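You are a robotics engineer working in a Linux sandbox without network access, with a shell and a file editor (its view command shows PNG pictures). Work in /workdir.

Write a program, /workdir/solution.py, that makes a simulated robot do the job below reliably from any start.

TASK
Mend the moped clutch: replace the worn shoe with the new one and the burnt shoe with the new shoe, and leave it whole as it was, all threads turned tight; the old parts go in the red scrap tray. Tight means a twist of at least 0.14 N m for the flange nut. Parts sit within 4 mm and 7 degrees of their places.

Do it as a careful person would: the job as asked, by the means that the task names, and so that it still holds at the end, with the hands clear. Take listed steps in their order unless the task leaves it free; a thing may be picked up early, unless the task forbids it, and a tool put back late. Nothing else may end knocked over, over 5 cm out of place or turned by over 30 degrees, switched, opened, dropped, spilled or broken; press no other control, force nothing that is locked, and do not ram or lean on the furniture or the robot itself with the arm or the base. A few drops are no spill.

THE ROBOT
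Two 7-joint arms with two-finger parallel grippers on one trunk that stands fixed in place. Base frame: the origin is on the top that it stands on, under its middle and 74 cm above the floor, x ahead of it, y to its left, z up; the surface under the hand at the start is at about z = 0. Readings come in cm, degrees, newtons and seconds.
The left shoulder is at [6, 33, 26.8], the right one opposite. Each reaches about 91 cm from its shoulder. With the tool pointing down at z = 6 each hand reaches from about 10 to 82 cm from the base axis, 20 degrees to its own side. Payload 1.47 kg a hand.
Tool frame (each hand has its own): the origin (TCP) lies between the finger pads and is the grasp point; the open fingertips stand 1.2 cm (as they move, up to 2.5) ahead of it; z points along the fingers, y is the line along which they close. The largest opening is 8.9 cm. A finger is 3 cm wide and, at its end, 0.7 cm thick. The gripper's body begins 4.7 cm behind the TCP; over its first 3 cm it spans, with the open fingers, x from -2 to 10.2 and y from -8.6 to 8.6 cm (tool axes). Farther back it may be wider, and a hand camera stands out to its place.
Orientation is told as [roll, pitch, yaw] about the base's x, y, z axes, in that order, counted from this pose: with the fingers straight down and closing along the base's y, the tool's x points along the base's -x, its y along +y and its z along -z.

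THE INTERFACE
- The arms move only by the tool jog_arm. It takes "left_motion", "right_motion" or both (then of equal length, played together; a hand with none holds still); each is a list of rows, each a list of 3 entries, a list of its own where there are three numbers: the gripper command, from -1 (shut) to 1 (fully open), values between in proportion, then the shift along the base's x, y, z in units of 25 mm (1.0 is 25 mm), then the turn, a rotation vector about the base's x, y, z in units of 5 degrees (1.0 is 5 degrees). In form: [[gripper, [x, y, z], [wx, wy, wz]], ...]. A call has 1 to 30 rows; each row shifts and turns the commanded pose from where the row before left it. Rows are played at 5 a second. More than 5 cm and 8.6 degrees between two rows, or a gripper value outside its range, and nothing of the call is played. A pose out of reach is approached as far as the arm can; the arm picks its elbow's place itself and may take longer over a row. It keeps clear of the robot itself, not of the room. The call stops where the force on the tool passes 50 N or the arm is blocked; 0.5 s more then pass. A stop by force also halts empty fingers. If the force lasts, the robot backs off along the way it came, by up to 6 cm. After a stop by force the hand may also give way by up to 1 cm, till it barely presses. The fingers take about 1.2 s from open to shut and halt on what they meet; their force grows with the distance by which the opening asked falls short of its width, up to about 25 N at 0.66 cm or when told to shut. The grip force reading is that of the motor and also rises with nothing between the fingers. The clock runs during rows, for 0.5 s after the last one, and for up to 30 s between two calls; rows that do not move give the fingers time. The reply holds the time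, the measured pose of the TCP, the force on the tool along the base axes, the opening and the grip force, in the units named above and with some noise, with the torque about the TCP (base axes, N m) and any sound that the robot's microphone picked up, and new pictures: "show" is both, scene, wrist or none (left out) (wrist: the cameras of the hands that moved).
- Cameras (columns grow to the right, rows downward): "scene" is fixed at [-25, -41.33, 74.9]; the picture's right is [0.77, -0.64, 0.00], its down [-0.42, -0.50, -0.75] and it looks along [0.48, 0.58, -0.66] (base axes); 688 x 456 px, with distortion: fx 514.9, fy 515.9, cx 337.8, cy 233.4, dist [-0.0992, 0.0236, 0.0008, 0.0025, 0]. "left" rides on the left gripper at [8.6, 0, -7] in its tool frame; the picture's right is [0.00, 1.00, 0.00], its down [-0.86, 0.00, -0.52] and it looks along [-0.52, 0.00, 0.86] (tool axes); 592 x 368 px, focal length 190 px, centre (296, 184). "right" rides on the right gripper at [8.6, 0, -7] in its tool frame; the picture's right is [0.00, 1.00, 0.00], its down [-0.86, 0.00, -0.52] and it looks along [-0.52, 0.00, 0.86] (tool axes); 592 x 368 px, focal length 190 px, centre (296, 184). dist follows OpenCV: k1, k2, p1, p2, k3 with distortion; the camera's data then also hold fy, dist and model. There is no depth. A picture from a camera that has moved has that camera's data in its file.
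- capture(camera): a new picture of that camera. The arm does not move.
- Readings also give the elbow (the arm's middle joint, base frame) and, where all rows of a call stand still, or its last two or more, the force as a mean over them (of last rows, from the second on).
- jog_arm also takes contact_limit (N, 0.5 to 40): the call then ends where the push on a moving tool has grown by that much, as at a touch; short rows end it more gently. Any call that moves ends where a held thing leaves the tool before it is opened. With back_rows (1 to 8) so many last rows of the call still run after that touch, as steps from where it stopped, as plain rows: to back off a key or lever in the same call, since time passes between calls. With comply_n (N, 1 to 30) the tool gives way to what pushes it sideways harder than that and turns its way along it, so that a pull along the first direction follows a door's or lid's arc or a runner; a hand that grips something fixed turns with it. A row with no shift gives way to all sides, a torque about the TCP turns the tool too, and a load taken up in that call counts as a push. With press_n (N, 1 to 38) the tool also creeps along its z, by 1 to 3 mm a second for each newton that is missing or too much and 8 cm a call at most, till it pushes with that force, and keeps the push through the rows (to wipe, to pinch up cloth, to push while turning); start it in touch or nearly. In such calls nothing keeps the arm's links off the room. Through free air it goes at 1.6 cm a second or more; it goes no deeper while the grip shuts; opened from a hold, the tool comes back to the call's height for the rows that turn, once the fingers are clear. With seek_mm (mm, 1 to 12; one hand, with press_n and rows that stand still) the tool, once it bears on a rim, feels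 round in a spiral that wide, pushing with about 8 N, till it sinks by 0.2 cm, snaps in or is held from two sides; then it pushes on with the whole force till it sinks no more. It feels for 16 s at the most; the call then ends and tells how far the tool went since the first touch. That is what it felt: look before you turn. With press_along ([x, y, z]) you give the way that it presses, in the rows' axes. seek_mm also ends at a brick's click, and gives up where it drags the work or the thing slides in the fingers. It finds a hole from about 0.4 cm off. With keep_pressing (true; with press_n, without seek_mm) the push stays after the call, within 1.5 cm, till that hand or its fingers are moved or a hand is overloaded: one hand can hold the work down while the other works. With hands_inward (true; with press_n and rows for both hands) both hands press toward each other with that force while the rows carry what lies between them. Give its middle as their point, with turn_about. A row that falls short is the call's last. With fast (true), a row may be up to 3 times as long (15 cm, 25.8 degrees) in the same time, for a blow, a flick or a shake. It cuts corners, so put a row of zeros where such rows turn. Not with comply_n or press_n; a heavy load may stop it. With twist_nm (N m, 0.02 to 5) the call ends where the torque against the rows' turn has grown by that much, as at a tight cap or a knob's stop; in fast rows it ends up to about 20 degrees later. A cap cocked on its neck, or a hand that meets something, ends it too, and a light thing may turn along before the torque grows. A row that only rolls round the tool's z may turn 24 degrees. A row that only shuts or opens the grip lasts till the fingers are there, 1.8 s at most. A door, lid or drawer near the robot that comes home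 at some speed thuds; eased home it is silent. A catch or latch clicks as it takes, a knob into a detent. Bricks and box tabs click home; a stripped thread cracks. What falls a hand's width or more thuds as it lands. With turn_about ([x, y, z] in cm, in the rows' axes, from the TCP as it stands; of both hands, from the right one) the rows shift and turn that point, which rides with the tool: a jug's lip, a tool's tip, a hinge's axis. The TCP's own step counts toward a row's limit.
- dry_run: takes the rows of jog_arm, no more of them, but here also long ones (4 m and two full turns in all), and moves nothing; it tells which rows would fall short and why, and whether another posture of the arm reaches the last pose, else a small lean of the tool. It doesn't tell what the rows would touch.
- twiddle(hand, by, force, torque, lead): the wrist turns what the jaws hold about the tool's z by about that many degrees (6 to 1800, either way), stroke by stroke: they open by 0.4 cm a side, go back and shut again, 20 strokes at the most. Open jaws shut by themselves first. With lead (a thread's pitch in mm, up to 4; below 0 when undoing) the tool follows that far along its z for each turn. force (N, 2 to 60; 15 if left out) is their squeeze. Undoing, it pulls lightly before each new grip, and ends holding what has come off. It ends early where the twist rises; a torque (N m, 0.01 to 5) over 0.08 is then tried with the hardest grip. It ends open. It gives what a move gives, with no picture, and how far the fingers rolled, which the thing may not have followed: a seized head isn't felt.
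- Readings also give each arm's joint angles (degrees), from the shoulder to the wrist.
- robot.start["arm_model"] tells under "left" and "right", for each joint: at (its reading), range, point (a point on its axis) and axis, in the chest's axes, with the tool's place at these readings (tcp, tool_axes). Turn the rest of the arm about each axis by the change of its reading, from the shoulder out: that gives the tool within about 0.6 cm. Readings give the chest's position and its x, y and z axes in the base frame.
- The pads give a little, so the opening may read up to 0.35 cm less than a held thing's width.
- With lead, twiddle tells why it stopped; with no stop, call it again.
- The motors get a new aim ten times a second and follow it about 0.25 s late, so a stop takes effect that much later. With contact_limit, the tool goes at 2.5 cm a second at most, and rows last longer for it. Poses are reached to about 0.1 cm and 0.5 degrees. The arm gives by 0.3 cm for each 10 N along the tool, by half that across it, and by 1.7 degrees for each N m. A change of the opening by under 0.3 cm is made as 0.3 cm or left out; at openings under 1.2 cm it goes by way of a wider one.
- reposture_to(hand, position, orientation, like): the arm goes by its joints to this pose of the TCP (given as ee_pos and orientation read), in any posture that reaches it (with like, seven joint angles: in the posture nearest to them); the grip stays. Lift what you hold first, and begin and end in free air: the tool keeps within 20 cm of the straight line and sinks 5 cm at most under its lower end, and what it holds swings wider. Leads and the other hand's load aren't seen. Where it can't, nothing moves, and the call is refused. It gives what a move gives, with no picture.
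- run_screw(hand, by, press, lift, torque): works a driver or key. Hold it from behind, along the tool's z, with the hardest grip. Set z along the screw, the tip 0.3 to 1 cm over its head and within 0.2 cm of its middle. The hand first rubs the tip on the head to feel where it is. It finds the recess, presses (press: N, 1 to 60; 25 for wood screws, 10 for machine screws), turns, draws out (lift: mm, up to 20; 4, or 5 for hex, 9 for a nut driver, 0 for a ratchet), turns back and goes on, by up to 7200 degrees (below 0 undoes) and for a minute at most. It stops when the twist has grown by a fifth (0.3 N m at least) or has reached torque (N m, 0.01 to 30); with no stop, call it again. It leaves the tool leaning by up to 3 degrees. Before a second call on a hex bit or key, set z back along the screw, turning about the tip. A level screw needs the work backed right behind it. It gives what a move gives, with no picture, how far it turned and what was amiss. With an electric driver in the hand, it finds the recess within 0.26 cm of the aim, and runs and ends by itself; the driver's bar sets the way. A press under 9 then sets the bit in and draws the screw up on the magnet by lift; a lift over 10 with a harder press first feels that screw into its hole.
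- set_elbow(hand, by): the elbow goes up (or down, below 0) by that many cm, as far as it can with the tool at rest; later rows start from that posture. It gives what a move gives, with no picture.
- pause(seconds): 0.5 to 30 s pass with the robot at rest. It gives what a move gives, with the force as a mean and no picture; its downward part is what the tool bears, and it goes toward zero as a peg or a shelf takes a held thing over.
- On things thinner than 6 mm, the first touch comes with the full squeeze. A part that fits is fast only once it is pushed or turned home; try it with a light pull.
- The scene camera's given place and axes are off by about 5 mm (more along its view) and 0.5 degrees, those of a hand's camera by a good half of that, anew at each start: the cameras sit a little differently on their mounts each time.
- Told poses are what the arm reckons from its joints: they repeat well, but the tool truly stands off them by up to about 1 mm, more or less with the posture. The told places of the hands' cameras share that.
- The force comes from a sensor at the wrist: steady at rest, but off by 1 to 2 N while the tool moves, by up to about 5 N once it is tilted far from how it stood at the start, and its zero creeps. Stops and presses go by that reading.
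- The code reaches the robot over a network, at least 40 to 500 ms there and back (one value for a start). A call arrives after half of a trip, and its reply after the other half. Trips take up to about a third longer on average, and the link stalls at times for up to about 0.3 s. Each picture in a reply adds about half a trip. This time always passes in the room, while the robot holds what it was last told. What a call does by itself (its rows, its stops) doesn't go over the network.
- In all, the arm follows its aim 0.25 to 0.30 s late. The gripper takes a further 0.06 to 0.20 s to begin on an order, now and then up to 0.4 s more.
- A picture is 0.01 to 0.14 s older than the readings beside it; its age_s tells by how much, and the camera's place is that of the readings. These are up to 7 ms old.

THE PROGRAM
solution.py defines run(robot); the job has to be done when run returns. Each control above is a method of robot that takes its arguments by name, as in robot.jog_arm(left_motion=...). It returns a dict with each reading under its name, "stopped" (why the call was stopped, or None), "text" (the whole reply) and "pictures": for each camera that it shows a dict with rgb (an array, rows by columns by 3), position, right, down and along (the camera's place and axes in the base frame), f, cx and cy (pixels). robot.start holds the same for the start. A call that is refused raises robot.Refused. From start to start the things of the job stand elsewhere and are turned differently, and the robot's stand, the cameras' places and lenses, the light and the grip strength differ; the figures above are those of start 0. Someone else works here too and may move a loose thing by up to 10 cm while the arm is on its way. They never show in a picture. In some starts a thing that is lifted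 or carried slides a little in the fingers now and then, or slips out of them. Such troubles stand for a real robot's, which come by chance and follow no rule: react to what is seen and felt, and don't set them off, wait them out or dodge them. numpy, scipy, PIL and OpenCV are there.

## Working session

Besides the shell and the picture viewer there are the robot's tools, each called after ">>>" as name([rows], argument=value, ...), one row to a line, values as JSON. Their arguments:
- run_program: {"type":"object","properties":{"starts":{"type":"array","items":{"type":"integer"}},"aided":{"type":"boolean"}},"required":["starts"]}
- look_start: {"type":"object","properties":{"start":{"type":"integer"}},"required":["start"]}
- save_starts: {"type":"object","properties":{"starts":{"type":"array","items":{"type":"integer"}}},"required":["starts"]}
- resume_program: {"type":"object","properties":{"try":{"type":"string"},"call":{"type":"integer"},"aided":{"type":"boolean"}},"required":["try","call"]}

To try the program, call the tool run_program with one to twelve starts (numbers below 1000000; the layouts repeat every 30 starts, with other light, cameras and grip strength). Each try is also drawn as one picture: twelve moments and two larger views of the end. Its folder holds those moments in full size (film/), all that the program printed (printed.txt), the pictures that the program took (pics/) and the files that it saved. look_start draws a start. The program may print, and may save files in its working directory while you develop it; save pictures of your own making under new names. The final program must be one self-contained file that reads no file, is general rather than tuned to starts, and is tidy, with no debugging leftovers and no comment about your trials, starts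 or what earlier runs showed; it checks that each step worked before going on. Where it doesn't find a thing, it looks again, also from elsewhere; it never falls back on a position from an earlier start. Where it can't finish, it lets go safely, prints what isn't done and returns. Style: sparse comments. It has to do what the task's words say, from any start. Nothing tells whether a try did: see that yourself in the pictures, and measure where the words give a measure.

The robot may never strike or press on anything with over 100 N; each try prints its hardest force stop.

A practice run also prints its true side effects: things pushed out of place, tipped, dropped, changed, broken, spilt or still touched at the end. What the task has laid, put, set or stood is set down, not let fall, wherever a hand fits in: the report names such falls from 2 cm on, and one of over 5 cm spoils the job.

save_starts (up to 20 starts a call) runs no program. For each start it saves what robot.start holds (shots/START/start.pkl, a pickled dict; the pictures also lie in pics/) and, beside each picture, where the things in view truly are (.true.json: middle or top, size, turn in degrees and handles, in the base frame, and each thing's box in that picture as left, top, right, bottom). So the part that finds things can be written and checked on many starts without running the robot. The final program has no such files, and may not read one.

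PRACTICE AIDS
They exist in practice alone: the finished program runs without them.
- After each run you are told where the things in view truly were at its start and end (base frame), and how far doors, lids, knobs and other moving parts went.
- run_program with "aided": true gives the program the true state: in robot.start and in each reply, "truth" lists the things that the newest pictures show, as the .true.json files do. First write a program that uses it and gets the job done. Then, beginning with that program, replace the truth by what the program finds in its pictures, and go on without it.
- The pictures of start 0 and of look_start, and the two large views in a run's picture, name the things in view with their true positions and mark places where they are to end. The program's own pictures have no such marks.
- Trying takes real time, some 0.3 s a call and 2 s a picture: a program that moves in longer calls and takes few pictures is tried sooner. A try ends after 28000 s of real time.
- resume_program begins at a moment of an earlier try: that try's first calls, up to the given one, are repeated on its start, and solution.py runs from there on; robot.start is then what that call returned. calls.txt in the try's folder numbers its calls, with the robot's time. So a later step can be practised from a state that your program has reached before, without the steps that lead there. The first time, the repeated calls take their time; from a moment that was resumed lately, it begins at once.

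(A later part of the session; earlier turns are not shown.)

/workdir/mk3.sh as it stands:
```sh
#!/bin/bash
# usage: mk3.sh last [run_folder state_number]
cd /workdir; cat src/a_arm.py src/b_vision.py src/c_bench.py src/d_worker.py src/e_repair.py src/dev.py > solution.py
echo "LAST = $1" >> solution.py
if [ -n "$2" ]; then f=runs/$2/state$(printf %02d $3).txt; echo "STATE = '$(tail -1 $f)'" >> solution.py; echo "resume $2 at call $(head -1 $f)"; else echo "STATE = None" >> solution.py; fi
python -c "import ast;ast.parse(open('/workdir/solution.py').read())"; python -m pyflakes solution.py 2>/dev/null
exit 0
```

```bash
cd /workdir; sed -n 290,560p src/d_worker.py
```

```text
        return False

    @cached_property
    def leans(self):
        """The leans of the tool that the arm can take over the mat."""
        places = [pose(*self.arm.shoulder + polar(32, -45)[:2], 4, yaw) for yaw in range(0, 360, 15)]
        return np.array([lean for lean in LEANS if min(self.arm.strain(T @ lean) for T in places) < 11])

    def righted(self, shape, grip, hand, most=66):
        """The pose on the mat, about the origin, that is nearest to upright with the tool leaning by less than most."""
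        if tilt_of(grip @ DOWN) < min(most, 30) and apply(grip, hand)[:, 2].min() > -.2:
            return EYE
        poses = self.leans @ inv(grip)
        bottom = (poses[:, 2, :3] @ shape.points.T).min(1) + poses[:, 2, 3]
        gap = np.maximum(bottom - (self.leans[:, 2, :3] @ hand.T).min(1), 0)
        lean = np.degrees(np.arccos(np.clip(-self.leans[:, 2, 2], -1, 1)))
        slope = np.maximum(abs(poses[:, 2, 0]), abs(self.leans[:, 2, 1]))
        tilt = np.arccos(np.clip(poses[:, 2, 2], -1, 1))
        unfit = np.sum([gap > np.where(tilt < .7, *shape.falls), lean > most, slope > shape.slope], 0)
        if shape.rolls:
            from_rest = np.arccos(np.clip(poses[:, 2, :3] @ shape.rests.T, -1, 1))
            tilt = np.arccos(shape.rests[from_rest.argmin(1), 2].clip(-1, 1)) + 2.4 * from_rest.min(1)
        k = np.argmin(tilt + .1 * gap + 9 * unfit)
        return pose(*-apply(poses[k], shape.points).mean(0)[:2], gap[k] - bottom[k]) @ poses[k]

    def odd_grips(self, part):
        """Grips for a part that lies anyhow, those that let it be turned upright being the cheaper."""
        (skin, normals), T = part.shape.skin, part.pose
        middle, skin = skin.mean(0), skin[normals[:, 2] > -.9]
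        on_pad = [*itertools.product((1.1, .7, .4), (0, .7, -.7)), (.3, 1.22), (.3, -1.22)]
        for (point, axis, width), side, lean, (depth, off) in itertools.product(
                part.shape.pinches, (1, -1), (0, 15, -15, 28, -28, 45, -45), on_pad):
            x, y, z = side * T[:3, :3] @ axis
            if abs(z) < .65:
                opening = max(width + 1.4, 2.2)
                hand = tool(*apply(T, point), np.degrees(np.arctan2(-x, y))) @ spin([np.degrees(np.arcsin(-z)), 0, 0])
                hand = hand @ spin([0, lean, 0]) @ pose(x=off, z=depth - fingertip(width))
                along, across, ahead = apply(inv(hand) @ T, skin).T
                struck = (abs(along) < 1.6) & (ahead < fingertip(width)) & (abs(abs(across) - opening / 2 - 1) < 1.2)
                if not struck.any() and ahead.min() > -4 and self.floor.room(apply(hand, hand_points(width))) >= 0:
                    grip = Grip(inv(T) @ hand, width, opening)
                    tilt = tilt_of(self.righted(part.shape, grip.pose, grip.hand))
                    grip.cost = (.2 * abs(lean) + 35 * abs(z) - 12 * depth + 4 * abs(off) + 2 * norm(middle - point)
                                 + .3 * tilt + 12 * (tilt > 39) + 12 * (tilt > 105) + 35 * (tilt > max(39, tilt_of(T) - 40)))
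                    yield grip

    def drag(self, part):
        """Moves a part that leaves no room for the fingers into the open, from behind or else by pressing on it."""
        skin, tip, strokes = apply(part.pose, part.shape.skin[0][:400]), fingertip(0), {}
        top = skin[np.argmax(skin[:, 2] - .5 * norm(skin[:, :2] - skin.mean(0)[:2], axis=1))]
        fingers = np.vstack([finger_points(0, side) for side in (1, -1)])
        for way in ring(1, n=12):
            cost = 30 * self.floor.crowding(skin, 3.5 * way) + self.chance.uniform(0, 20)
            for back, yaw, lean in itertools.product((0, 1.3, 2, 3, 4), range(0, 360, 30), (0, 15, -15, 30, -30)):
                hand = tool(*top - back * way - [0, 0, .6 * (back > 0)], yaw, lean) @ pose(1.3 * np.sign(lean), 0, -tip)
                along, across, ahead = apply(inv(hand), skin).T
                struck = (abs(along) < 1.6) & (ahead < tip) & (abs(across) < .8 + .7 * np.minimum(tip - ahead, 2))
                in_line = (abs(np.cross(way, skin - top)[:, 2]) < .7) & (skin[:, 2] > top[2] - .5)
                if not back or ((top - skin[in_line]) @ way > back - 2.5).any() and not struck.any():
                    shift = (3.5 + (back > 0)) * way
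                    crowding = self.floor.crowding(apply(hand, fingers), shift)
                    touch = Grip(inv(part.pose) @ hand, 0, 0, cost + 60 * crowding + .5 * abs(lean) + 30 * (back == 0))
                    strokes[touch] = shift, back == 0
        arm, touch = self.arm, self.approach(part, strokes, 5)
        if not touch:
            raise Mishap(f'the {part.name} is out of reach')
        goal, (shift, pressing) = part.pose @ touch.pose, strokes[touch]
        arm.follow(line(arm.aim, raised(goal, 1.5), .8), contact_limit=4)
        arm.lower(raised(goal, -.8 * pressing), 2)
        options = dict(press_n=3, press_along=[0, 0, -1]) if pressing else dict(contact_limit=8)
        arm.play(line(arm.aim, pose(*shift) @ arm.aim, .25), **options)
        note('dragged', part.name, shift, pressing, fmt(goal), fmt(arm.pose), arm.reply['stopped'])
        arm.go(raised(arm.aim, 3), .6)

    def make_room(self, part):
        """Takes away a loose part that is in the way of the fingers, or else moves the part itself."""
        body = apply(part.pose, part.shape.points)
        for other in self.parts:
            if other is not part and other.upright and other.shape.grips:
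                if cdist(body, apply(other.pose, other.shape.points)).min() < 2.5:
                    grip = self.approach(other, other.shape.grips, 6.5)
                    if grip and self.refit(other, [self.look()], (.4, .4, .03, 0, 0, 4)) and self.grasp(other, grip):
                        self.draw(other)
                        return self.park(other)
        self.drag(part)

    def pick(self, part):
        """Picks a loose part up, if possible with its own grip."""
        for _ in range(10):
            grip, was = part.upright and self.approach(part, part.shape.grips, 6.5), part.pose
            if grip and self.recognise(part, self.look(), 13):
                shift, rotation = difference(was @ grip.pose, part.pose @ grip.pose)
                if norm(shift) < 1.2 and norm(rotation) < 10 and self.grasp(part, grip):
                    return
                if len(part.missed_at) < 2:
                    continue
            elif grip:
                part.missed_at.append(was)
            else:
                self.floor.update(self.solids(but=[part]))
                grip = self.approach(part, list(self.odd_grips(part)), 5)
                if not grip:
                    self.make_room(part)
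                elif self.grasp(part, grip):
                    return self.draw(part)
            self.locate(part)
        raise Mishap(f'the {part.name} could not be picked up')

    def reach_for(self, part, grips, rise):
        """Hovers over a part on the clutch and takes a close look."""
        part.grip = self.approach(part, grips, rise)
        if not part.grip:
            raise Mishap(f'the {part.name} is out of reach')
        self.refit(part, [self.sight_clutch()], (.1, .1, .03, 0, 0, 2), (3, 2, 1.5))

    def draw(self, part):
        """Lifts the held part straight off what it lies on."""
        rise = part.shape.rise + .5 if apart(part.pose, self.plate.pose) < 6 else 2
        if self.arm.follow(line(self.arm.aim, raised(self.arm.aim, rise), .35), contact_limit=20):
            self.release(part, part.pose)
            raise Mishap(f'the {part.name} is stuck')

    def lift_off(self, part):
        for _ in range(3):
            self.reach_for(part, part.shape.grips[:part.shape.seated_grips], 6)
            if self.grasp(part, part.grip):
                return self.draw(part)
        raise Mishap(f'the {part.name} could not be gripped')

    def fetch(self, part):
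        """Gets the part in hand from wherever it is."""
        if part.holder is self.plate:
            self.lift_off(part)
        elif part is not self.load:
            self.pick(part)

    def release(self, part, T, holder=None):
        part.place(T, holder)
        self.arm.grip(self.held_by.opening)
        with suppress(FellShort):
            self.arm.follow(line(self.arm.aim, raised(self.arm.aim @ pose(z=-2.5), .5), .6))

    def let_go(self):
        """After a slip: lowers what may still hang in the fingers, and finds the part."""
        arm, part = self.arm, self.load
        part.place(part.pose)
        width = arm.grip(0)
        if width > .15:
            arm.lower(at_height(arm.aim, 3), 3, .4)
            arm.grip(min(width + 1.5, OPEN))
        self.locate(part)

    def set_down(self, part, place, tries):
        """Lowers the held part till it stands; False if it meets something too early. Later tries allow for a slide."""
        arm, hover = self.arm, self.arm.aim
        goal = place @ inv(part.offset)
        if arm.follow(line(arm.aim, raised(goal, min(1.2 + .7 * tries, 3.2)), .4), contact_limit=4):
            arm.go(hover)
            return False
        if tilt_of(place) < 3:
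            arm.lower(raised(goal, -.8), 2.5, .18)
        else:  # the force reading wanders while the tool leans far
            arm.lower(raised(goal, -.1), 7, .18)
        note('set down', part.name, arm.z - goal[2, 3], fmt(part.pose), fmt(arm.pose))
        self.release(part, pose(*part.pose[:2, 3] - place[:2, 3]) @ place)
        return True

    def carry(self, part, *rankings):
        """Carries the held part over the first place in the rankings that is in reach, and returns that place."""
        for places in rankings:
            within = (T for T in places if self.arm.strain(T @ inv(part.offset)) < 12)
            for place in itertools.islice(within, 16):
                goal = place @ inv(part.offset)
                if self.travel(raised(goal, 3.5), goal):
                    return place
        raise Mishap(f'there is no place for the {part.name}')

    def places(self, part, rest):
        """Places on free mat for the held part to rest at, the best first, with room for the hand to take it again."""
        arm, floor, hand, upright, ranked = self.arm, self.floor, rest @ inv(part.offset), tilt_of(rest) < 3, []
        own = part.grip or part.shape.grips[0]
        points = np.vstack([apply(rest, part.shape.points), apply(hand, self.held_by.hand),
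                            part.shape.points, apply(own.pose, hand_points(own.opening))]) + [0, 0, .05]
        for x, y in itertools.product(range(10, 52, 2), range(-36, 44, 2)):
            reach, from_other_arm = arm.bearing(pose(x, y))[0], arm.bearing(pose(x, -y))[0]
            if 23 < reach < 66 and from_other_arm > 22 and floor.room(np.array([[x, y, 0.]])) == 4:
                cost = .3 * apart(pose(x, y), self.plate.pose)
                if not upright:
                    cramped = (floor.under(ring(10.5, centre=(x, y, 0)), 2) > 7).mean()
                    cost = 60 * cramped + .3 * abs(reach - 42) + self.chance.uniform(0, 8)
                for turn in range(-180, 180, 30 if upright else 15):
                    T = pose(x, y, 0, yaw_of(arm.pose) - yaw_of(hand) + turn)
                    room = floor.room(apply(T, points))
                    if room > 0:
                        ranked.append((cost + 30 / room + (abs(turn) / 90 if upright else self.chance.uniform(0, 4)), T))
        for _, T in sorted(ranked, key=lambda option: option[0]):
            if not upright or arm.strain(T @ own.pose) < 4:
                yield T @ rest

    def park(self, part):
        """Sets the held part down on free mat, as near to upright as may be."""
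        rests = [self.righted(part.shape, inv(part.offset), self.held_by.hand, most) for most in (66, 61, 56, 50, 15)]
        taken = []
        for tries in range(4):
            self.floor.update(self.solids(but=[self.arm]) + taken)
            place = self.carry(part, *(self.places(part, rest) for rest in rests))
            if self.set_down(part, place, tries):
                if self.held_by not in part.shape.grips:
                    self.locate(part)
                elif not part.upright:
                    part.place(at_height(level(part.pose), 0))
                return
            taken += [apply(place, prism(ring(6), 0, 3))]
        raise Mishap(f'the {part.name} could not be set down')

    def insert(self, part, seat):
        """Lowers the held part onto its seat on the clutch; True if it has gone home."""
        arm, shape = self.arm, part.shape
        self.must_travel(raised(self.plate.pose @ seat @ inv(part.offset), shape.rise + 1.2))
        for tries, miss in enumerate([np.zeros(3)] * 2 + list(ring(.13, n=4))):
            if not self.sight_load(self.sight_clutch()):
                break
            goal, spiral = pose(*miss) @ self.plate.pose @ seat @ inv(part.offset), shape.spirals[tries > 0]
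            arm.settle(raised(goal, shape.rise))
            note('insert', part.name, fmt(goal), fmt(arm.pose))
            arm.lower(raised(goal, -.25), shape.push, .15 if shape.rise < 3 else .25)
            note('   down', arm.z - goal[2, 3], fmt(arm.pose), arm.reading('wrist_force'), arm.reading('moment'))
            if spiral and arm.z > goal[2, 3] + shape.home / 2:
                arm.play([arm.aim] * 2, press_n=shape.push, press_along=[0, 0, -1], seek_mm=spiral)
                note('   sought', arm.z - goal[2, 3], fmt(arm.pose), arm.reply['stopped'])
            if arm.z < goal[2, 3] + shape.home:
                return True
            arm.follow(line(arm.aim, raised(goal, shape.rise + .4), .5))
        return False

    def bring_home(self, part, seat):
        """Ends with the part held on its seat; if the grip is of no use, it is set down and gripped anew."""
        for _ in range(8):
            self.fetch(part)
            if self.held_by is part.grip and self.insert(part, seat):
                return
            self.park(part)
        raise Mishap(f'the {part.name} does not go into its place')

    def sits(self, part, seat, turn=5.):
        """Checks from two sides that a part lies on its seat, and notes where it is."""
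        views = self.circle(self.plate.pose, 16, (45, -45))
        if not views:
            raise Mishap('the clutch is not to be seen')
        self.refit(self.plate, views, (.1, .1, .07, 0, 0, .1))
        seen = self.refit(part, views, (.15, .15, .3, 4, 4, 3))
        error = inv(seat) @ part.offset
        note('sits', part.name, fmt(error))
        if not seen or error[2, 3] > .4 or tilt_of(error) > 5 + 7 * (part.shape is SPRING):
            self.locate(part)
            return False
        part.offset = at_height(level(part.offset), seat[2, 3])
        self.refit(part, views, (.1, .1, .03, 0, 0, 2), (3, 2, 1.5))
        note('     ', part.name, fmt(inv(seat) @ part.offset))
        return apart(seat, part.offset) < .3 and abs(wrap(yaw_of(part.offset) - yaw_of(seat))) < turn
```

```bash
cd /workdir; cat src/e_repair.py src/f_run.py
```

```text
# ---------------------------------------------------------------- the repair

BELL_SEAT, NUT_SEAT = pose(z=3.56), pose(z=8.6)
SHOE_SEATS = [pose(z=3.5, yaw=yaw) for yaw in (-90, 90)]
SPRING_SEATS = [pose(yaw=yaw) @ pose(y=2.728, z=5.34) for yaw in (-5, 175)]
SWING = 45.
THREAD, PITCH, TORQUE = .85, 1.25, .22


def swung(angle):
    """A shoe's move as it swings out about its pin."""
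    return pose(*PIVOT, -angle) @ pose(*-PIVOT)


class Repair(Worker):
    def add(self, name, shape, offset, holder=None):
        self.parts.append(Part(name, shape, offset, holder))
        return self.parts[-1]

    def survey(self):
        right = Arm(self.robot, 'right')
        right.go(at_height(right.aim, 36))
        right.reposture(tool(38, -38, 36, 180))
        self.views = []
        for view in self.overviews():
            self.views.append(view)
            if len(self.views) >= 5:
                plates, trays, shoes = (self.sightings(shape, self.views, cell=.4) for shape in (PLATE, TRAY, SHOE))
                if plates and trays and len(shoes) > 1:
                    break
        else:
            raise Mishap('the clutch, the tray and two new shoes are not all to be seen')
        self.plate = self.add('clutch', PLATE, pose(*plates[0][:3, 3], wrap(yaw_of(plates[0]), 180)))
        self.tray = self.add('scrap tray', TRAY, trays[0])
        self.new = [self.add('new shoe', SHOE, T) for T in shoes[:2]]
        self.old = [self.add('old shoe', OLD_SHOE, seat, self.plate) for seat in SHOE_SEATS]
        self.springs = [self.add('spring', SPRING, seat, self.plate) for seat in SPRING_SEATS]
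        self.bell = self.add('bell', BELL, BELL_SEAT, self.plate)
        self.nut = self.add('nut', NUT, NUT_SEAT, self.plate)
        self.add('carrier', CARRIER, EYE, self.plate)
        self.floor = Floor(self.views, self.solids())

    def calibrate(self):
        """Finds how the hand camera sits on its mount from four sides of the clutch."""
        views = self.circle(self.plate.pose, 17, (135, 45, -45, -135))
        members = [(PLATE, EYE), (BELL, BELL_SEAT), (NUT, NUT_SEAT)]

        def fitted(start):
            self.plate.place(start)
            return Fit(members, views, start, (1, 1, 0, 0, 0, 3), self.solids(), (10, 8, 6, 4, 2.5, 1.5, 1.5), (.3,) * 6)

        if len(views) < 3:
            raise Mishap('the clutch cannot be looked at from all sides')
        starts = [pose(x, y) @ self.plate.pose for x, y in itertools.product(np.linspace(-1.6, 1.6, 5), repeat=2)]
        fit = fitted(max(map(fitted, starts), key=lambda option: option.count).pose)
        if not fit.good:
            raise Mishap('the clutch does not look as it should')
        note('calibrated', len(views), fit, self.plate.pose, fit.mount[:3, 3], difference(EYE, fit.mount)[1])
        self.camera_error = fit.mount
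        self.plate.place(fit.pose)
        for view in self.views:
            view.camera = view.camera @ fit.mount
        for part in [self.tray] + self.new:
            self.refit(part, self.views, (.5, .5, 0, 0, 0, 3))

    def undo_nut(self):
        """Unscrews the nut two turns at a time, each from the far side of the wrist's range."""
        arm, nut = self.arm, self.nut
        self.reach_for(nut, sorted(NUT.grips, key=lambda grip: abs(arm.roll(nut.pose @ grip.pose) + 90))[:1], 3.5)
        start = nut.pose @ nut.grip.pose
        arm.settle(raised(start, 2))
        arm.lower(start)
        for turns in range(2, 20, 2):
            stopped = arm.call('twiddle', hand=arm.hand, by=-720, force=30, lead=-PITCH)
            note('twiddle', stopped, fmt(arm.pose), arm.width, arm.reading('joint angles').round())
            if 'come off' in stopped:
                arm.opening, arm.held_width, self.held_by = 0, arm.width, nut.grip
                nut.holder, nut.offset = arm, inv(nut.grip.pose)
                return self.draw(nut)
            arm.follow(arm.sweep(raised(start, min(turns * PITCH / 10, THREAD)), 1))
        raise Mishap('the nut does not come off')

    def put_aside(self, part):
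        if part is self.nut and part.holder is self.plate:
            self.undo_nut()
        for _ in range(8):
            if part.upright:
                return
            self.fetch(part)
            self.park(part)
        raise Mishap(f'the {part.name} does not come to lie upright')

    def tell_shoes_apart(self):
        """Puts the worn shoe first: the burnt one is the darker."""
        self.must_travel(self.arm.over(self.plate.pose, 17))
        view = self.sight_clutch()
        faces = {shoe: apply(shoe.pose, SHOE.face)[None] for shoe in self.old}
        self.old.sort(key=lambda shoe: -np.median(view.sample(view.light, faces[shoe])))
        note('shades', [float(np.median(view.sample(view.light, faces[shoe]))) for shoe in self.old], fmt(self.old[0].pose))
        self.old[0].name, self.old[1].name = 'worn shoe', 'burnt shoe'

    def sight_swing(self, shoe):
        """Takes a picture and finds how far a shoe is swung out; False if that is not to be seen."""
        views, spread, was = [self.sight_clutch()], (.1, .1, .1, 2, 2, 3), shoe.offset
        for offset in [was] + [shoe.seat @ swung(angle) for angle in range(0, 60, 5)]:
            shoe.offset = offset
            if self.refit(shoe, views, spread):
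                return True
        shoe.offset = was
        return False

    def swing(self, shoe, end, slack=0.):
        """Swings a shoe about its pin to an angle, lifting it a little by its free post."""
        arm = self.arm

        def pinch(angle, side, lift=0.):
            return self.plate.pose @ shoe.seat @ swung(angle) @ tool(*POSTS[1, :2], 4.55 + lift, side)

        def angle():
            return wrap(yaw_of(shoe.seat) - yaw_of(shoe.offset))

        sides = sorted((156.25, -23.75), key=lambda side: max(arm.strain(pinch(a, side)) for a in (0, SWING)))
        for _ in range(5):
            arm.opening, expected = 2., angle()
            side = next((side for side in sides if self.travel(pinch(expected, side, 4.5), pinch(end, side))), None)
            if side is None:
                raise Mishap(f'the {shoe.name} is out of reach')
            seen, start = self.sight_swing(shoe), angle()
            if seen and abs(start - end) < slack:
                return
            if abs(start - expected) > 8:
                continue
            arm.settle(pinch(start, side, 1.4), .08)
            arm.lower(pinch(start, side))
            done = .25 < arm.grip(0) < .7
            if done:
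                path = [pinch(a, side, .3) for a in np.linspace(start, end, 2 + int(abs(end - start) / 3.5))]
                done = not arm.follow(line(arm.aim, path[0], .15) + path, contact_limit=12) and arm.width > .25
                if done:
                    arm.settle(pinch(end, side, .3), limit=4)
                    arm.lower(pinch(end, side, .08), 5)
                shoe.offset = shoe.seat @ swung(end + wrap(yaw_of(pinch(end, side)) - yaw_of(arm.pose)))
            note('swung', done, start, arm.width, fmt(arm.pose), fmt(pinch(end, side)), arm.reading('wrist_force'))
            arm.grip(2.)
            arm.follow(line(arm.aim, raised(arm.aim, 2), .6))
            if done:
                return
            if not seen:
                return self.locate(shoe)
        raise Mishap(f'the {shoe.name} does not swing on its pin')

    def scrap(self, shoe):
        """Lays the held shoe in the tray, as far back as it goes, and sees how it lies."""
        grip, hand, taken = inv(shoe.offset), self.held_by.hand, []
        rest = self.righted(shoe.shape, grip, hand, 30 if tilt_of(grip @ DOWN) < 30 else 1)
        rest = pose(*-apply(rest, shoe.shape.points).mean(0)[:2]) @ rest
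        points = np.vstack([shoe.shape.points, apply(grip, hand)])
        for tries in range(5):
            self.floor.update(self.solids(but=[self.arm]) + taken)
            ranked = []
            for x, y, yaw in itertools.product(np.arange(-6, 6.1, .5), (-2, -1, 0, 1, 2), range(0, 360, 15)):
                T = self.tray.pose @ pose(x, y, .4, yaw) @ rest
                room = self.floor.room(apply(T, points))
                if room > 0:
                    ranked.append((6 / min(room, 1) - apply(T, shoe.shape.points)[:, 0].min(), T))
            place = self.carry(shoe, (T for _, T in sorted(ranked, key=lambda option: option[0])))
            was, view = self.tray.pose, self.look()
            if self.held_by in SHOE.grips:
                self.sight_load(view)
            if not self.refit(self.tray, [view], (.4, .4, 0, 0, 0, 3), (14, 9, 6, 4, 2.5, 1.5)):
                self.search(self.tray)
            elif self.set_down(shoe, self.tray.pose @ inv(was) @ place, tries):
                views = self.circle(pose(*apply(shoe.pose, shoe.shape.middle)), 14, (45, -45), 2)
                if not views or not self.refit(shoe, views, (.4, .4, .1, 2, 2, 4)):
                    self.locate(shoe)
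                return
            else:
                taken.append(prism(ring(2, centre=apply(place, shoe.shape.middle)), 0, 3))
        raise Mishap(f'the {shoe.name} could not be laid in the tray')

    def in_tray(self, shoe):
        body = apply(inv(self.tray.pose) @ shoe.pose, shoe.shape.points)
        return not shoe.holder and (abs(body[:, :2]) < [9.6, 7.6]).all()

    def remove_shoe(self, shoe):
        if shoe.holder is self.plate:
            self.swing(shoe, SWING, 4)
        for tries in range(5):
            try:
                self.fetch(shoe)
            except Mishap:
                if not self.in_tray(shoe):
                    raise
            else:
                on_edge = abs(shoe.pose[2, 2]) < .7
                (self.park if on_edge and tries < 2 else self.scrap)(shoe)
            if self.in_tray(shoe):
                return shoe.place(shoe.pose, self.tray)
        raise Mishap(f'the {shoe.name} does not lie in the tray')

    def fit_shoe(self, k):
        shoe = self.new[k]
        shoe.seat, shoe.grip = self.old[k].seat, self.old[k].grip
        for _ in range(4):
            if shoe.holder is not self.plate:
                self.bring_home(shoe, shoe.seat @ swung(SWING))
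                self.release(shoe, shoe.pose, self.plate)
            self.swing(shoe, 0)
            if shoe.holder is self.plate and self.sits(shoe, shoe.seat, 1.3):
                return
        raise Mishap('a new shoe does not sit right')

    def refit_part(self, part, seat):
        for _ in range(4):
            self.bring_home(part, seat)
            self.release(part, self.plate.pose @ seat, self.plate)
            if self.sits(part, seat):
                return
        raise Mishap(f'the {part.name} does not sit right')

    def fit_spring(self, k):
        spring = self.springs[k]
        posts = np.vstack([apply(shoe.offset, POSTS) for shoe in self.new])
        ends = np.array([posts[norm(posts - eye, axis=1).argmin()] for eye in apply(spring.seat, SPRING.eyes)])
        x, y, _ = ends[0] - ends[1]
        note('span', np.hypot(x, y))
        self.refit_part(spring, pose(*ends.mean(0)[:2], spring.seat[2, 3], np.degrees(np.arctan2(y, x))))

    def tighten_nut(self):
        """Screws the nut down from the start of its thread; True if it has come to be tight on the bell."""
        arm, nut, start = self.arm, self.nut, self.arm.aim
        arm.held_width = 0
        for _ in range(8):
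            stopped = arm.call('twiddle', hand=arm.hand, by=720, force=30, lead=PITCH, torque=TORQUE)
            note('twiddle', stopped, fmt(arm.pose), arm.width, arm.reading('joint angles').round())
            arm.opening, gap = nut.grip.opening, arm.z - (self.plate.pose @ nut.seat @ inv(nut.offset))[2, 3]
            if stopped or gap < -.3:
                break
            arm.follow(arm.sweep(at_height(start, arm.z), 1))
        note('gap', gap)
        self.release(nut, at_height(level(nut.pose), nut.seat[2, 3] + max(gap, 0)), self.plate)
        return 'torque asked for' in stopped and gap < .3

    def fit_nut(self):
        arm, nut = self.arm, self.nut
        starts = [raised(nut.seat, THREAD) @ pose(yaw=yaw) for yaw in range(0, 360, 60)]
        for _ in range(3):
            if nut.holder is self.plate:
                self.undo_nut()
            self.bring_home(nut, min(starts, key=lambda T: abs(arm.roll(self.plate.pose @ T @ nut.grip.pose) - 90)))
            if self.tighten_nut():
                return
        raise Mishap('the nut is not tight')

    def steps(self):
        yield 'finding the parts', self.survey
        yield 'measuring the clutch', self.calibrate
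        for part in [self.nut, self.bell] + self.springs:
            yield f'taking the {part.name} off', partial(self.put_aside, part)
        yield 'telling the old shoes apart', self.tell_shoes_apart
        for k, old in enumerate(self.old):
            yield f'scrapping the {old.name}', partial(self.remove_shoe, old)
            yield f'fitting a new shoe for the {old.name}', partial(self.fit_shoe, k)
        for k in (0, 1):
            yield 'hooking a spring on', partial(self.fit_spring, k)
        yield 'putting the bell on', partial(self.refit_part, self.bell, BELL_SEAT)
        yield 'tightening the nut', self.fit_nut

    def persist(self, step):
        """Does a step; goes on with it after a slip, and tries once more after another mishap."""
        slips, retries = 6, 1
        while True:
            try:
                return step()
            except Dropped:
                note('DROPPED', self.load.name, fmt(self.load.pose), self.arm.width)
                slips -= 1
                self.let_go()
                if not slips:
                    raise
            except Mishap:
                note('MISHAP', repr(__import__('sys').exc_info()[1]))
                retries -= 1
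                if retries < 0 or not self.floor:
                    raise
                self.rise(16)

    def withdraw(self):
        """Puts down what is still in the hand and takes the hand clear."""
        if self.load:
            with suppress(Mishap, self.robot.Refused):
                self.park(self.load)
        if self.load:
            self.arm.lower(at_height(self.arm.aim, 2.6), 3, .4)
            self.release(self.load, self.load.pose)
        self.rise(24)


def run(robot):
    repair = Repair(robot)
    steps = repair.steps()
    for name, step in steps:
        try:
            repair.persist(step)
        except (Mishap, robot.Refused) as reason:
            rest = [later for later, _ in steps] if repair.floor else ['the whole repair']
            print(f'Stopped because {reason}. Not done: {"; ".join([name] + rest)}.')
            break
    else:
        print('The clutch has both new shoes, its nut is tight, and the old shoes are in the tray.')
    with suppress(Mishap, robot.Refused):
        repair.withdraw()
```

```bash
cd /workdir; cat src/c_bench.py src/dev.py
```

```text
# ---------------------------------------------------------------- the bench

class Part:
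    """A thing and where it is: on the bench, or riding on a holder (the clutch, the tray or the arm)."""

    def __init__(self, name, shape, offset, holder=None):
        self.name, self.shape, self.offset, self.holder = name, shape, offset, holder
        self.seat, self.grip, self.missed_at = offset, None, []

    @property
    def pose(self):
        return self.holder.pose @ self.offset if self.holder else self.offset

    @property
    def solids(self):
        T = self.pose
        return [apply(T, solid) for solid in self.shape.solids]

    @property
    def upright(self):
        """Whether it lies the right way up on the bare mat."""
        return not self.holder and self.offset[2, 3] < .2 and tilt_of(self.offset) < 3

    def place(self, T, holder=None):
        self.offset, self.holder = inv(holder.pose) @ T if holder else T, holder

    def lay(self, T, was):
        """Places it upright at T, in the one of its like-looking turns that is nearest to how it was."""
        self.place(pose(*T[:3, 3], yaw_of(was) + wrap(yaw_of(T) - yaw_of(was), self.shape.period)))


ROBOT = [prism(ring(5.6), 0, 5), prism(oblong(10, 2.8) - [3, 0, 0], 0, 10.5), prism(ring(3, centre=(-2, -2, 0)), 0, 40),
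         *[prism(ring(radius, centre=(x, y, 0)), 0, top)
           for y in (33, -33) for x, radius, top in ((6, 6.6, 2), (6, 5, 40), (0, 4, 5))]]


class Floor:
    """Heights over the bench. What is neither bare mat nor a known solid counts as a steep hill."""
    cell, corner, cells = .5, np.array([-25., -60., 0]), (220, 270)
    margins = [0, .5, 1, 1.5, 2, 3, 4]

    def __init__(self, views, solids):
        grid = np.dstack([*np.indices(self.cells) * self.cell, np.zeros(self.cells)]) + self.corner
        bare = np.max([view.sample(view.colours['mat'], grid) for view in views], 0) > .5
        known = cv2.dilate(self.stamped(np.zeros(self.cells, np.float32), solids), self.disc(2)) > 0
        unknown = cv2.morphologyEx((~bare & ~known).astype(np.uint8), cv2.MORPH_OPEN, self.disc(1))
        unknown[[0, -1]] = unknown[:, [0, -1]] = 1
        self.hills = 3 * self.cell * cv2.distanceTransform(unknown, cv2.DIST_L2, 5)
        self.update(solids)

    def disc(self, radius):
        return cv2.getStructuringElement(cv2.MORPH_ELLIPSE, (2 * round(radius / self.cell) + 1,) * 2)

    def index(self, points):
        cells = np.round((points[..., :2] - self.corner[:2]) / self.cell).astype(np.int32)
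        return np.clip(cells, 0, np.array(self.cells, np.int32) - 1)

    def stamped(self, heights, solids):
        for solid in solids + ROBOT:
            layer = np.zeros_like(heights)
            cv2.fillConvexPoly(layer, cv2.convexHull(self.index(solid)[:, ::-1].copy()), float(solid[:, 2].max()))
            heights = np.maximum(heights, layer)
        return heights

    def update(self, solids):
        heights = self.stamped(self.hills, solids)
        self.layers = np.array([cv2.dilate(heights, self.disc(margin)) for margin in self.margins])

    def hill(self, points):
        cells = self.index(points)
        return self.hills[cells[..., 0], cells[..., 1]]

    def unknown(self, view):
        """Mask of the pixels that look at a hill."""
        return np.any([self.hill(view.ground(z)) > z for z in (0, 2, 4, 6, 9)], 0)

    def under(self, points, margin):
        """The greatest height near each point; margin counts through the margins."""
        cells = self.index(points)
        return self.layers[margin, cells[..., 0], cells[..., 1]]

    def room(self, points):
        """How far points stay sideways from anything higher, up to 4 cm; -1 if they meet something."""
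        clear = (self.under(points, slice(None)) < points[:, 2] + .1).all(1)
        return self.margins[clear.sum() - 1] if clear[0] else -1

    def crowding(self, points, shift):
        """Grows with what points would meet while they shift, and with what stands round them at the end."""
        met = sum(np.clip(self.under(points + shift * part, 0) - points[:, 2], 0, 1).mean() for part in (.25, .5, .75, 1))
        return 5 * met + np.clip(self.under(points + shift, slice(None)) - points[:, 2], 0, 1).mean()

    def lift(self, poses, points, from_end, lowest):
        """How far each pose has to rise for its points to pass over everything, more closely near a way's ends."""
        moved = points @ poses[:, :3, :3].transpose(0, 2, 1) + poses[:, None, :3, 3]
        care = np.minimum(from_end, 3)[:, None]
        ground = self.under(moved, care.astype(int)) + 1 + .2 * care
        return (np.maximum(ground, np.minimum(lowest, 4 * from_end[:, None])) - moved[..., 2]).max(1)


class Route:
    """Ways from where the arm is to a goal. With a load they keep low and over bare mat, where a fall does no harm."""

    def __init__(self, arm, floor, load, goal):
        self.arm, self.floor, self.load = arm, floor, load
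        self.ends = np.array([arm.unfold(arm.aim), arm.unfold(goal)])
        points = [hand_points(arm.width), finger_points(arm.opening or 1, 1), finger_points(arm.opening or 1, -1)]
        self.points = np.vstack(points + ([apply(load.offset, load.shape.points)] if load else []))

    def from_end(self, way):
        return np.min([distance + angle / 8 for distance, angle in (Arm.spans(way, end) for end in self.ends)], 0)

    def heights(self, way):
        """The least height of the tool at each station."""
        return way[:, 6] + self.floor.lift(self.arm.fold(way), self.points, self.from_end(way), 3.3 if self.load else 5.5)

    def detour(self):
        """The best way through a lattice of reaches, bearings and stages of the wrist's turn."""
        stages = np.linspace(*self.ends, 2 + int(norm(np.diff(self.ends[:, 2:6], axis=0)) / 15))
        reaches = np.union1d(self.ends[:, 0], np.arange(20, 70, 2))
        bearings = np.union1d(self.ends[:, 1], np.arange(-120, 40, 3))
        lattice = np.tile(stages[:, None, None], (1, len(reaches), len(bearings), 1))
        lattice[..., 0], lattice[..., 1] = reaches[:, None], bearings
        shape, stations = lattice.shape[:3], lattice.reshape(-1, 7)
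        heights = np.concatenate([self.heights(layer.reshape(-1, 7)) for layer in lattice])
        excess = heights - heights.min() if self.load else .15 * np.maximum(heights - self.ends[:, 6].max(), 0)
        toll = 1 + excess + .4 * excess ** 2 + .5 * np.maximum(23 - stations[:, 0], 0)
        numbers = np.pad(np.arange(len(stations)).reshape(shape), 1, constant_values=-1)
        onward = np.array([np.roll(numbers, move, (0, 1, 2))[1:-1, 1:-1, 1:-1].ravel()
                           for move in itertools.product((0, -1), (-1, 0, 1), (-1, 0, 1)) if any(move)])
        here, there = np.nonzero(onward >= 0)[1], onward[onward >= 0]
        distance, angle = Arm.spans(stations[here], stations[there])
        cost = (np.hypot(distance, angle / 4) + .5 * abs(heights[here] - heights[there])) * (toll[here] + toll[there])
        first, last = (np.ravel_multi_index((stage, reaches.searchsorted(end[0]), bearings.searchsorted(end[1])), shape)
                       for stage, end in zip((0, shape[0] - 1), self.ends))
        _, before = csgraph.dijkstra(csr_matrix((cost + 1e-6, (here, there)), (len(stations),) * 2), indices=first,
                                     return_predecessors=True)
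        chain = [last]
        while chain[0] != first:
            chain.insert(0, before[chain[0]])
        return stations[chain]

    def path(self, way):
        """Poses along a way, with its corners rounded, at heights that clear everything."""
        way = self.arm.pace(way, .6, 3)
        way[1:-1] = gaussian_filter1d(way, 1.2, 0, mode='nearest')[1:-1]
        heights = np.maximum(self.heights(way), 0 if self.load else np.linspace(*self.ends[:, 6], len(way)))
        heights[[0, -1]] = self.ends[:, 6]
        rows = np.arange(len(way))
        way[:, 6] = (heights - .8 * np.maximum(abs(rows - rows[:, None]) - 1, 0)).max(1)
        way = np.vstack([self.ends[0], way, self.ends[1]])
        steps = np.minimum(1.2 + .5 * self.from_end(way[1:]), 2.5 if self.load else 4)
        return list(self.arm.fold(self.arm.pace(way, steps))[1:])

    def paths(self):
        yield self.path(self.detour())
        yield self.path(self.ends)


import builtins, pickle, base64, traceback, time, zlib
LOG = open('log.txt', 'w')
CALLS = [0]
CLOCK = [0.]
TRUTH = {}
def fmt(T):
    lean = difference(level(T) @ (DOWN if T[2, 2] < 0 else np.eye(4)), T)[1]
    return '(%.2f %.2f %.2f y%.1f t%.1f,%.1f)' % (*T[:3, 3], yaw_of(T), lean[0], lean[1])
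def note(*a):
    out, a = [], list(a)
    while a:
        x = a.pop(0)
        if isinstance(x, Fit):
            T = a.pop(0); s, r = difference(T, x.pose)
            if T[2, 2] < 0: s, r = T[:3, :3].T @ s, T[:3, :3].T @ r
            x = '%s n%d %.2f d%s r%s' % ('ok' if x.good else 'BAD', x.count, x.share, s.round(2), r.round(1))
        elif isinstance(x, np.ndarray): x = x.round(2)
        elif isinstance(x, float): x = round(x, 2)
        elif isinstance(x, str): x = x.replace('\n', ' | ')
        out.append(x)
    builtins.print('[%d %.0f]' % (CALLS[0], CLOCK[0]), *out, file=LOG, flush=True)
class Spy:
    def __init__(self, robot): self.r = robot; self.start = robot.start; self.Refused = robot.Refused
    def __getattr__(self, name):
        def call(**k):
            CALLS[0] += 1
            job = JOB[0]
            if name == 'jog_arm' and SLIP and job.load and job.arm.held_width and 'contact_limit' not in k and len(k['left_motion']) > 7 and SLIPS.get(id(job.load), 0) < SLIP[0] and RNG.random() < SLIP[1]:
                n = RNG.integers(1, min(len(k['left_motion']), SLIP[2])); SLIPS[id(job.load)] = SLIPS.get(id(job.load), 0) + 1
                rows = k['left_motion'][:n + 3]
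                for row in rows[n:]: row[0] = min(1., 2 * (job.arm.width + .8) / OPEN - 1)
                self.r.jog_arm(left_motion=rows); k = dict(left_motion=[[-1, [0, 0, 0], [0, 0, 0]]] * 2); CALLS[0] += 1
                note('INJECT', job.load.name, int(n))
            reply = getattr(self.r, name)(**k)
            CLOCK[0] = reply.get('t', CLOCK[0])
            if name == 'capture' and k['camera'] == 'left':
                arm = JOB[0].arm
                pickle.dump((reply['pictures']['left'], arm.pose, arm.width, JOB[0].camera_error, [(p.name, type(p.shape).__name__, p.pose, getattr(p.holder, 'name', 'arm' if p.holder else None)) for p in JOB[0].parts], reply.get('truth')), open('c%03d.pkl' % CALLS[0], 'wb'))
                TRUTH['t'] = reply.get('truth')
            if name == 'dry_run' and 'fall short' in reply['text']: note('   short:', reply['text'].split('(row')[1][:70].replace('\n', ' '))
            if name not in ('capture', 'dry_run') and 'passed its limit' in (reply['stopped'] or ''): note('   FORCE', name, reply['stopped'][:110], reply['left_ee_pos'], reply['left_orientation'], reply['left_joint angles'], [(f.name, f.lineno) for f in traceback.extract_stack()][-8:])
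            if name == 'jog_arm' and reply['stopped'] and 'contact_limit' not in k: note('   STOP', reply['stopped'][:70], reply['left_ee_pos'], reply['left_width'])
            if name != 'capture' and name != 'dry_run' and 'sound' in reply['text'].lower(): note('   SOUND', [l for l in reply['text'].split('\n') if 'sound' in l.lower()])
            return reply
        return call
_examine = Worker.examine
def examine(self, part, views, reach):
    pickle.dump(dict(views=[(v.rgb.astype(np.uint8), v.camera, v.focal, v.centre, v.fingers) for v in views], reach=reach, k=self.parts.index(part), hills=self.floor.hills.astype(np.float16), truth=TRUTH.get('t'),
                     parts=[(p.name, type(p.shape).__name__, p.pose) for p in self.parts]), open('e%03d.pkl' % CALLS[0], 'wb'))
    T, ok = _examine(self, part, views, reach)
    mid = apply(T, (part.shape.points.min(0) + part.shape.points.max(0)) / 2)
    true = [t for t in TRUTH.get('t') or [] if part.name in t['name'] and 'centre' in t]
    true = min(true, key=lambda t: norm(mid - t['centre'])) if true else None
    note('   found', part.name, ok, mid, 'yaw %.0f tilt %.0f' % (yaw_of(T), tilt_of(T)), 'TRUE', true and (true['centre'], true['yaw'], true.get('tilt')))
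    return T, ok
Worker.examine = examine
JOB = [None]
SLIP, SLIPS, RNG = None, {}, np.random.default_rng()
SHAPES = dict(CARRIER=CARRIER, PLATE=PLATE, TRAY=TRAY, SHOE=SHOE, OLD_SHOE=OLD_SHOE, SPRING=SPRING, NUT=NUT, BELL=BELL)
def save(job, k):
    P = job.parts
    def ref(v):
        if isinstance(v, Part): return ('part', P.index(v))
        if isinstance(v, list) and v and isinstance(v[0], Part): return ('parts', [P.index(p) for p in v])
        return ('plain', v)
    d = dict(step=k, calls=CALLS[0], start={n: job.robot.start[n] for n in ('arm_model', 'chest position', 'chest axes')},
             arm={n: v for n, v in vars(job.arm).items() if n in ('aim', 'opening', 'held_width')},
             hills=job.floor.hills.astype(np.float16),
             parts=[(p.name, [n for n, s in SHAPES.items() if s is p.shape][0], p.offset, p.seat,
                     None if p.grip is None else p.shape.grips.index(p.grip),
                     'arm' if p.holder is job.arm else P.index(p.holder) if p.holder else None) for p in P],
             rest={n: ref(v) for n, v in vars(job).items() if n not in ('robot', 'arm', 'parts', 'floor', 'views', 'held_by', 'chance')})
    open('state%02d.txt' % k, 'w').write('%d\n%s' % (CALLS[0], base64.b64encode(zlib.compress(pickle.dumps(d))).decode()))
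def restore(robot, text):
    d = pickle.loads(zlib.decompress(base64.b64decode(text)))
    CALLS[0] = d['calls']
    robot.start = {**robot.pause(seconds=.5), **d['start']}
    job = Repair(robot); vars(job.arm).update(d['arm'])
    for name, shape, offset, seat, grip, _ in d['parts']:
        p = job.add(name, SHAPES[shape], offset); p.seat = seat; p.grip = None if grip is None else p.shape.grips[grip]
    for p, row in zip(job.parts, d['parts']): p.holder = job.arm if row[5] == 'arm' else None if row[5] is None else job.parts[row[5]]
    for n, (kind, v) in d['rest'].items(): setattr(job, n, job.parts[v] if kind == 'part' else [job.parts[i] for i in v] if kind == 'parts' else v)
    job.camera_error = getattr(job, 'mount', job.camera_error)
    job.floor = Floor.__new__(Floor); job.floor.hills = d['hills'].astype(np.float32); job.floor.update(job.solids())
    return job, d['step'] + 1
def run(robot):
    robot = Spy(robot); t0 = time.time()
    job, first = restore(robot, STATE) if STATE else (Repair(robot), 0)
    JOB[0] = job
    try:
        for k, (name, step) in enumerate(job.steps()):
            if first <= k <= LAST:
                note('=====', k, name, 'real %.0f' % (time.time() - t0))
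                job.persist(step); save(job, k)
        job.withdraw(); note('END', 'real %.0f' % (time.time() - t0)); print('END')
    except Exception as e:
        note('FAILED', repr(e), [(f.name, f.lineno) for f in traceback.extract_tb(e.__traceback__)]); print('FAILED', repr(e))
```

```bash
cd /workdir; cp -r src old/src_v9; ./mk3.sh 99; echo "SLIP = (1,.10,10)" >> solution.py; tail -3 solution.py
```

```text
LAST = 99
STATE = None
SLIP = (1,.10,10)
```

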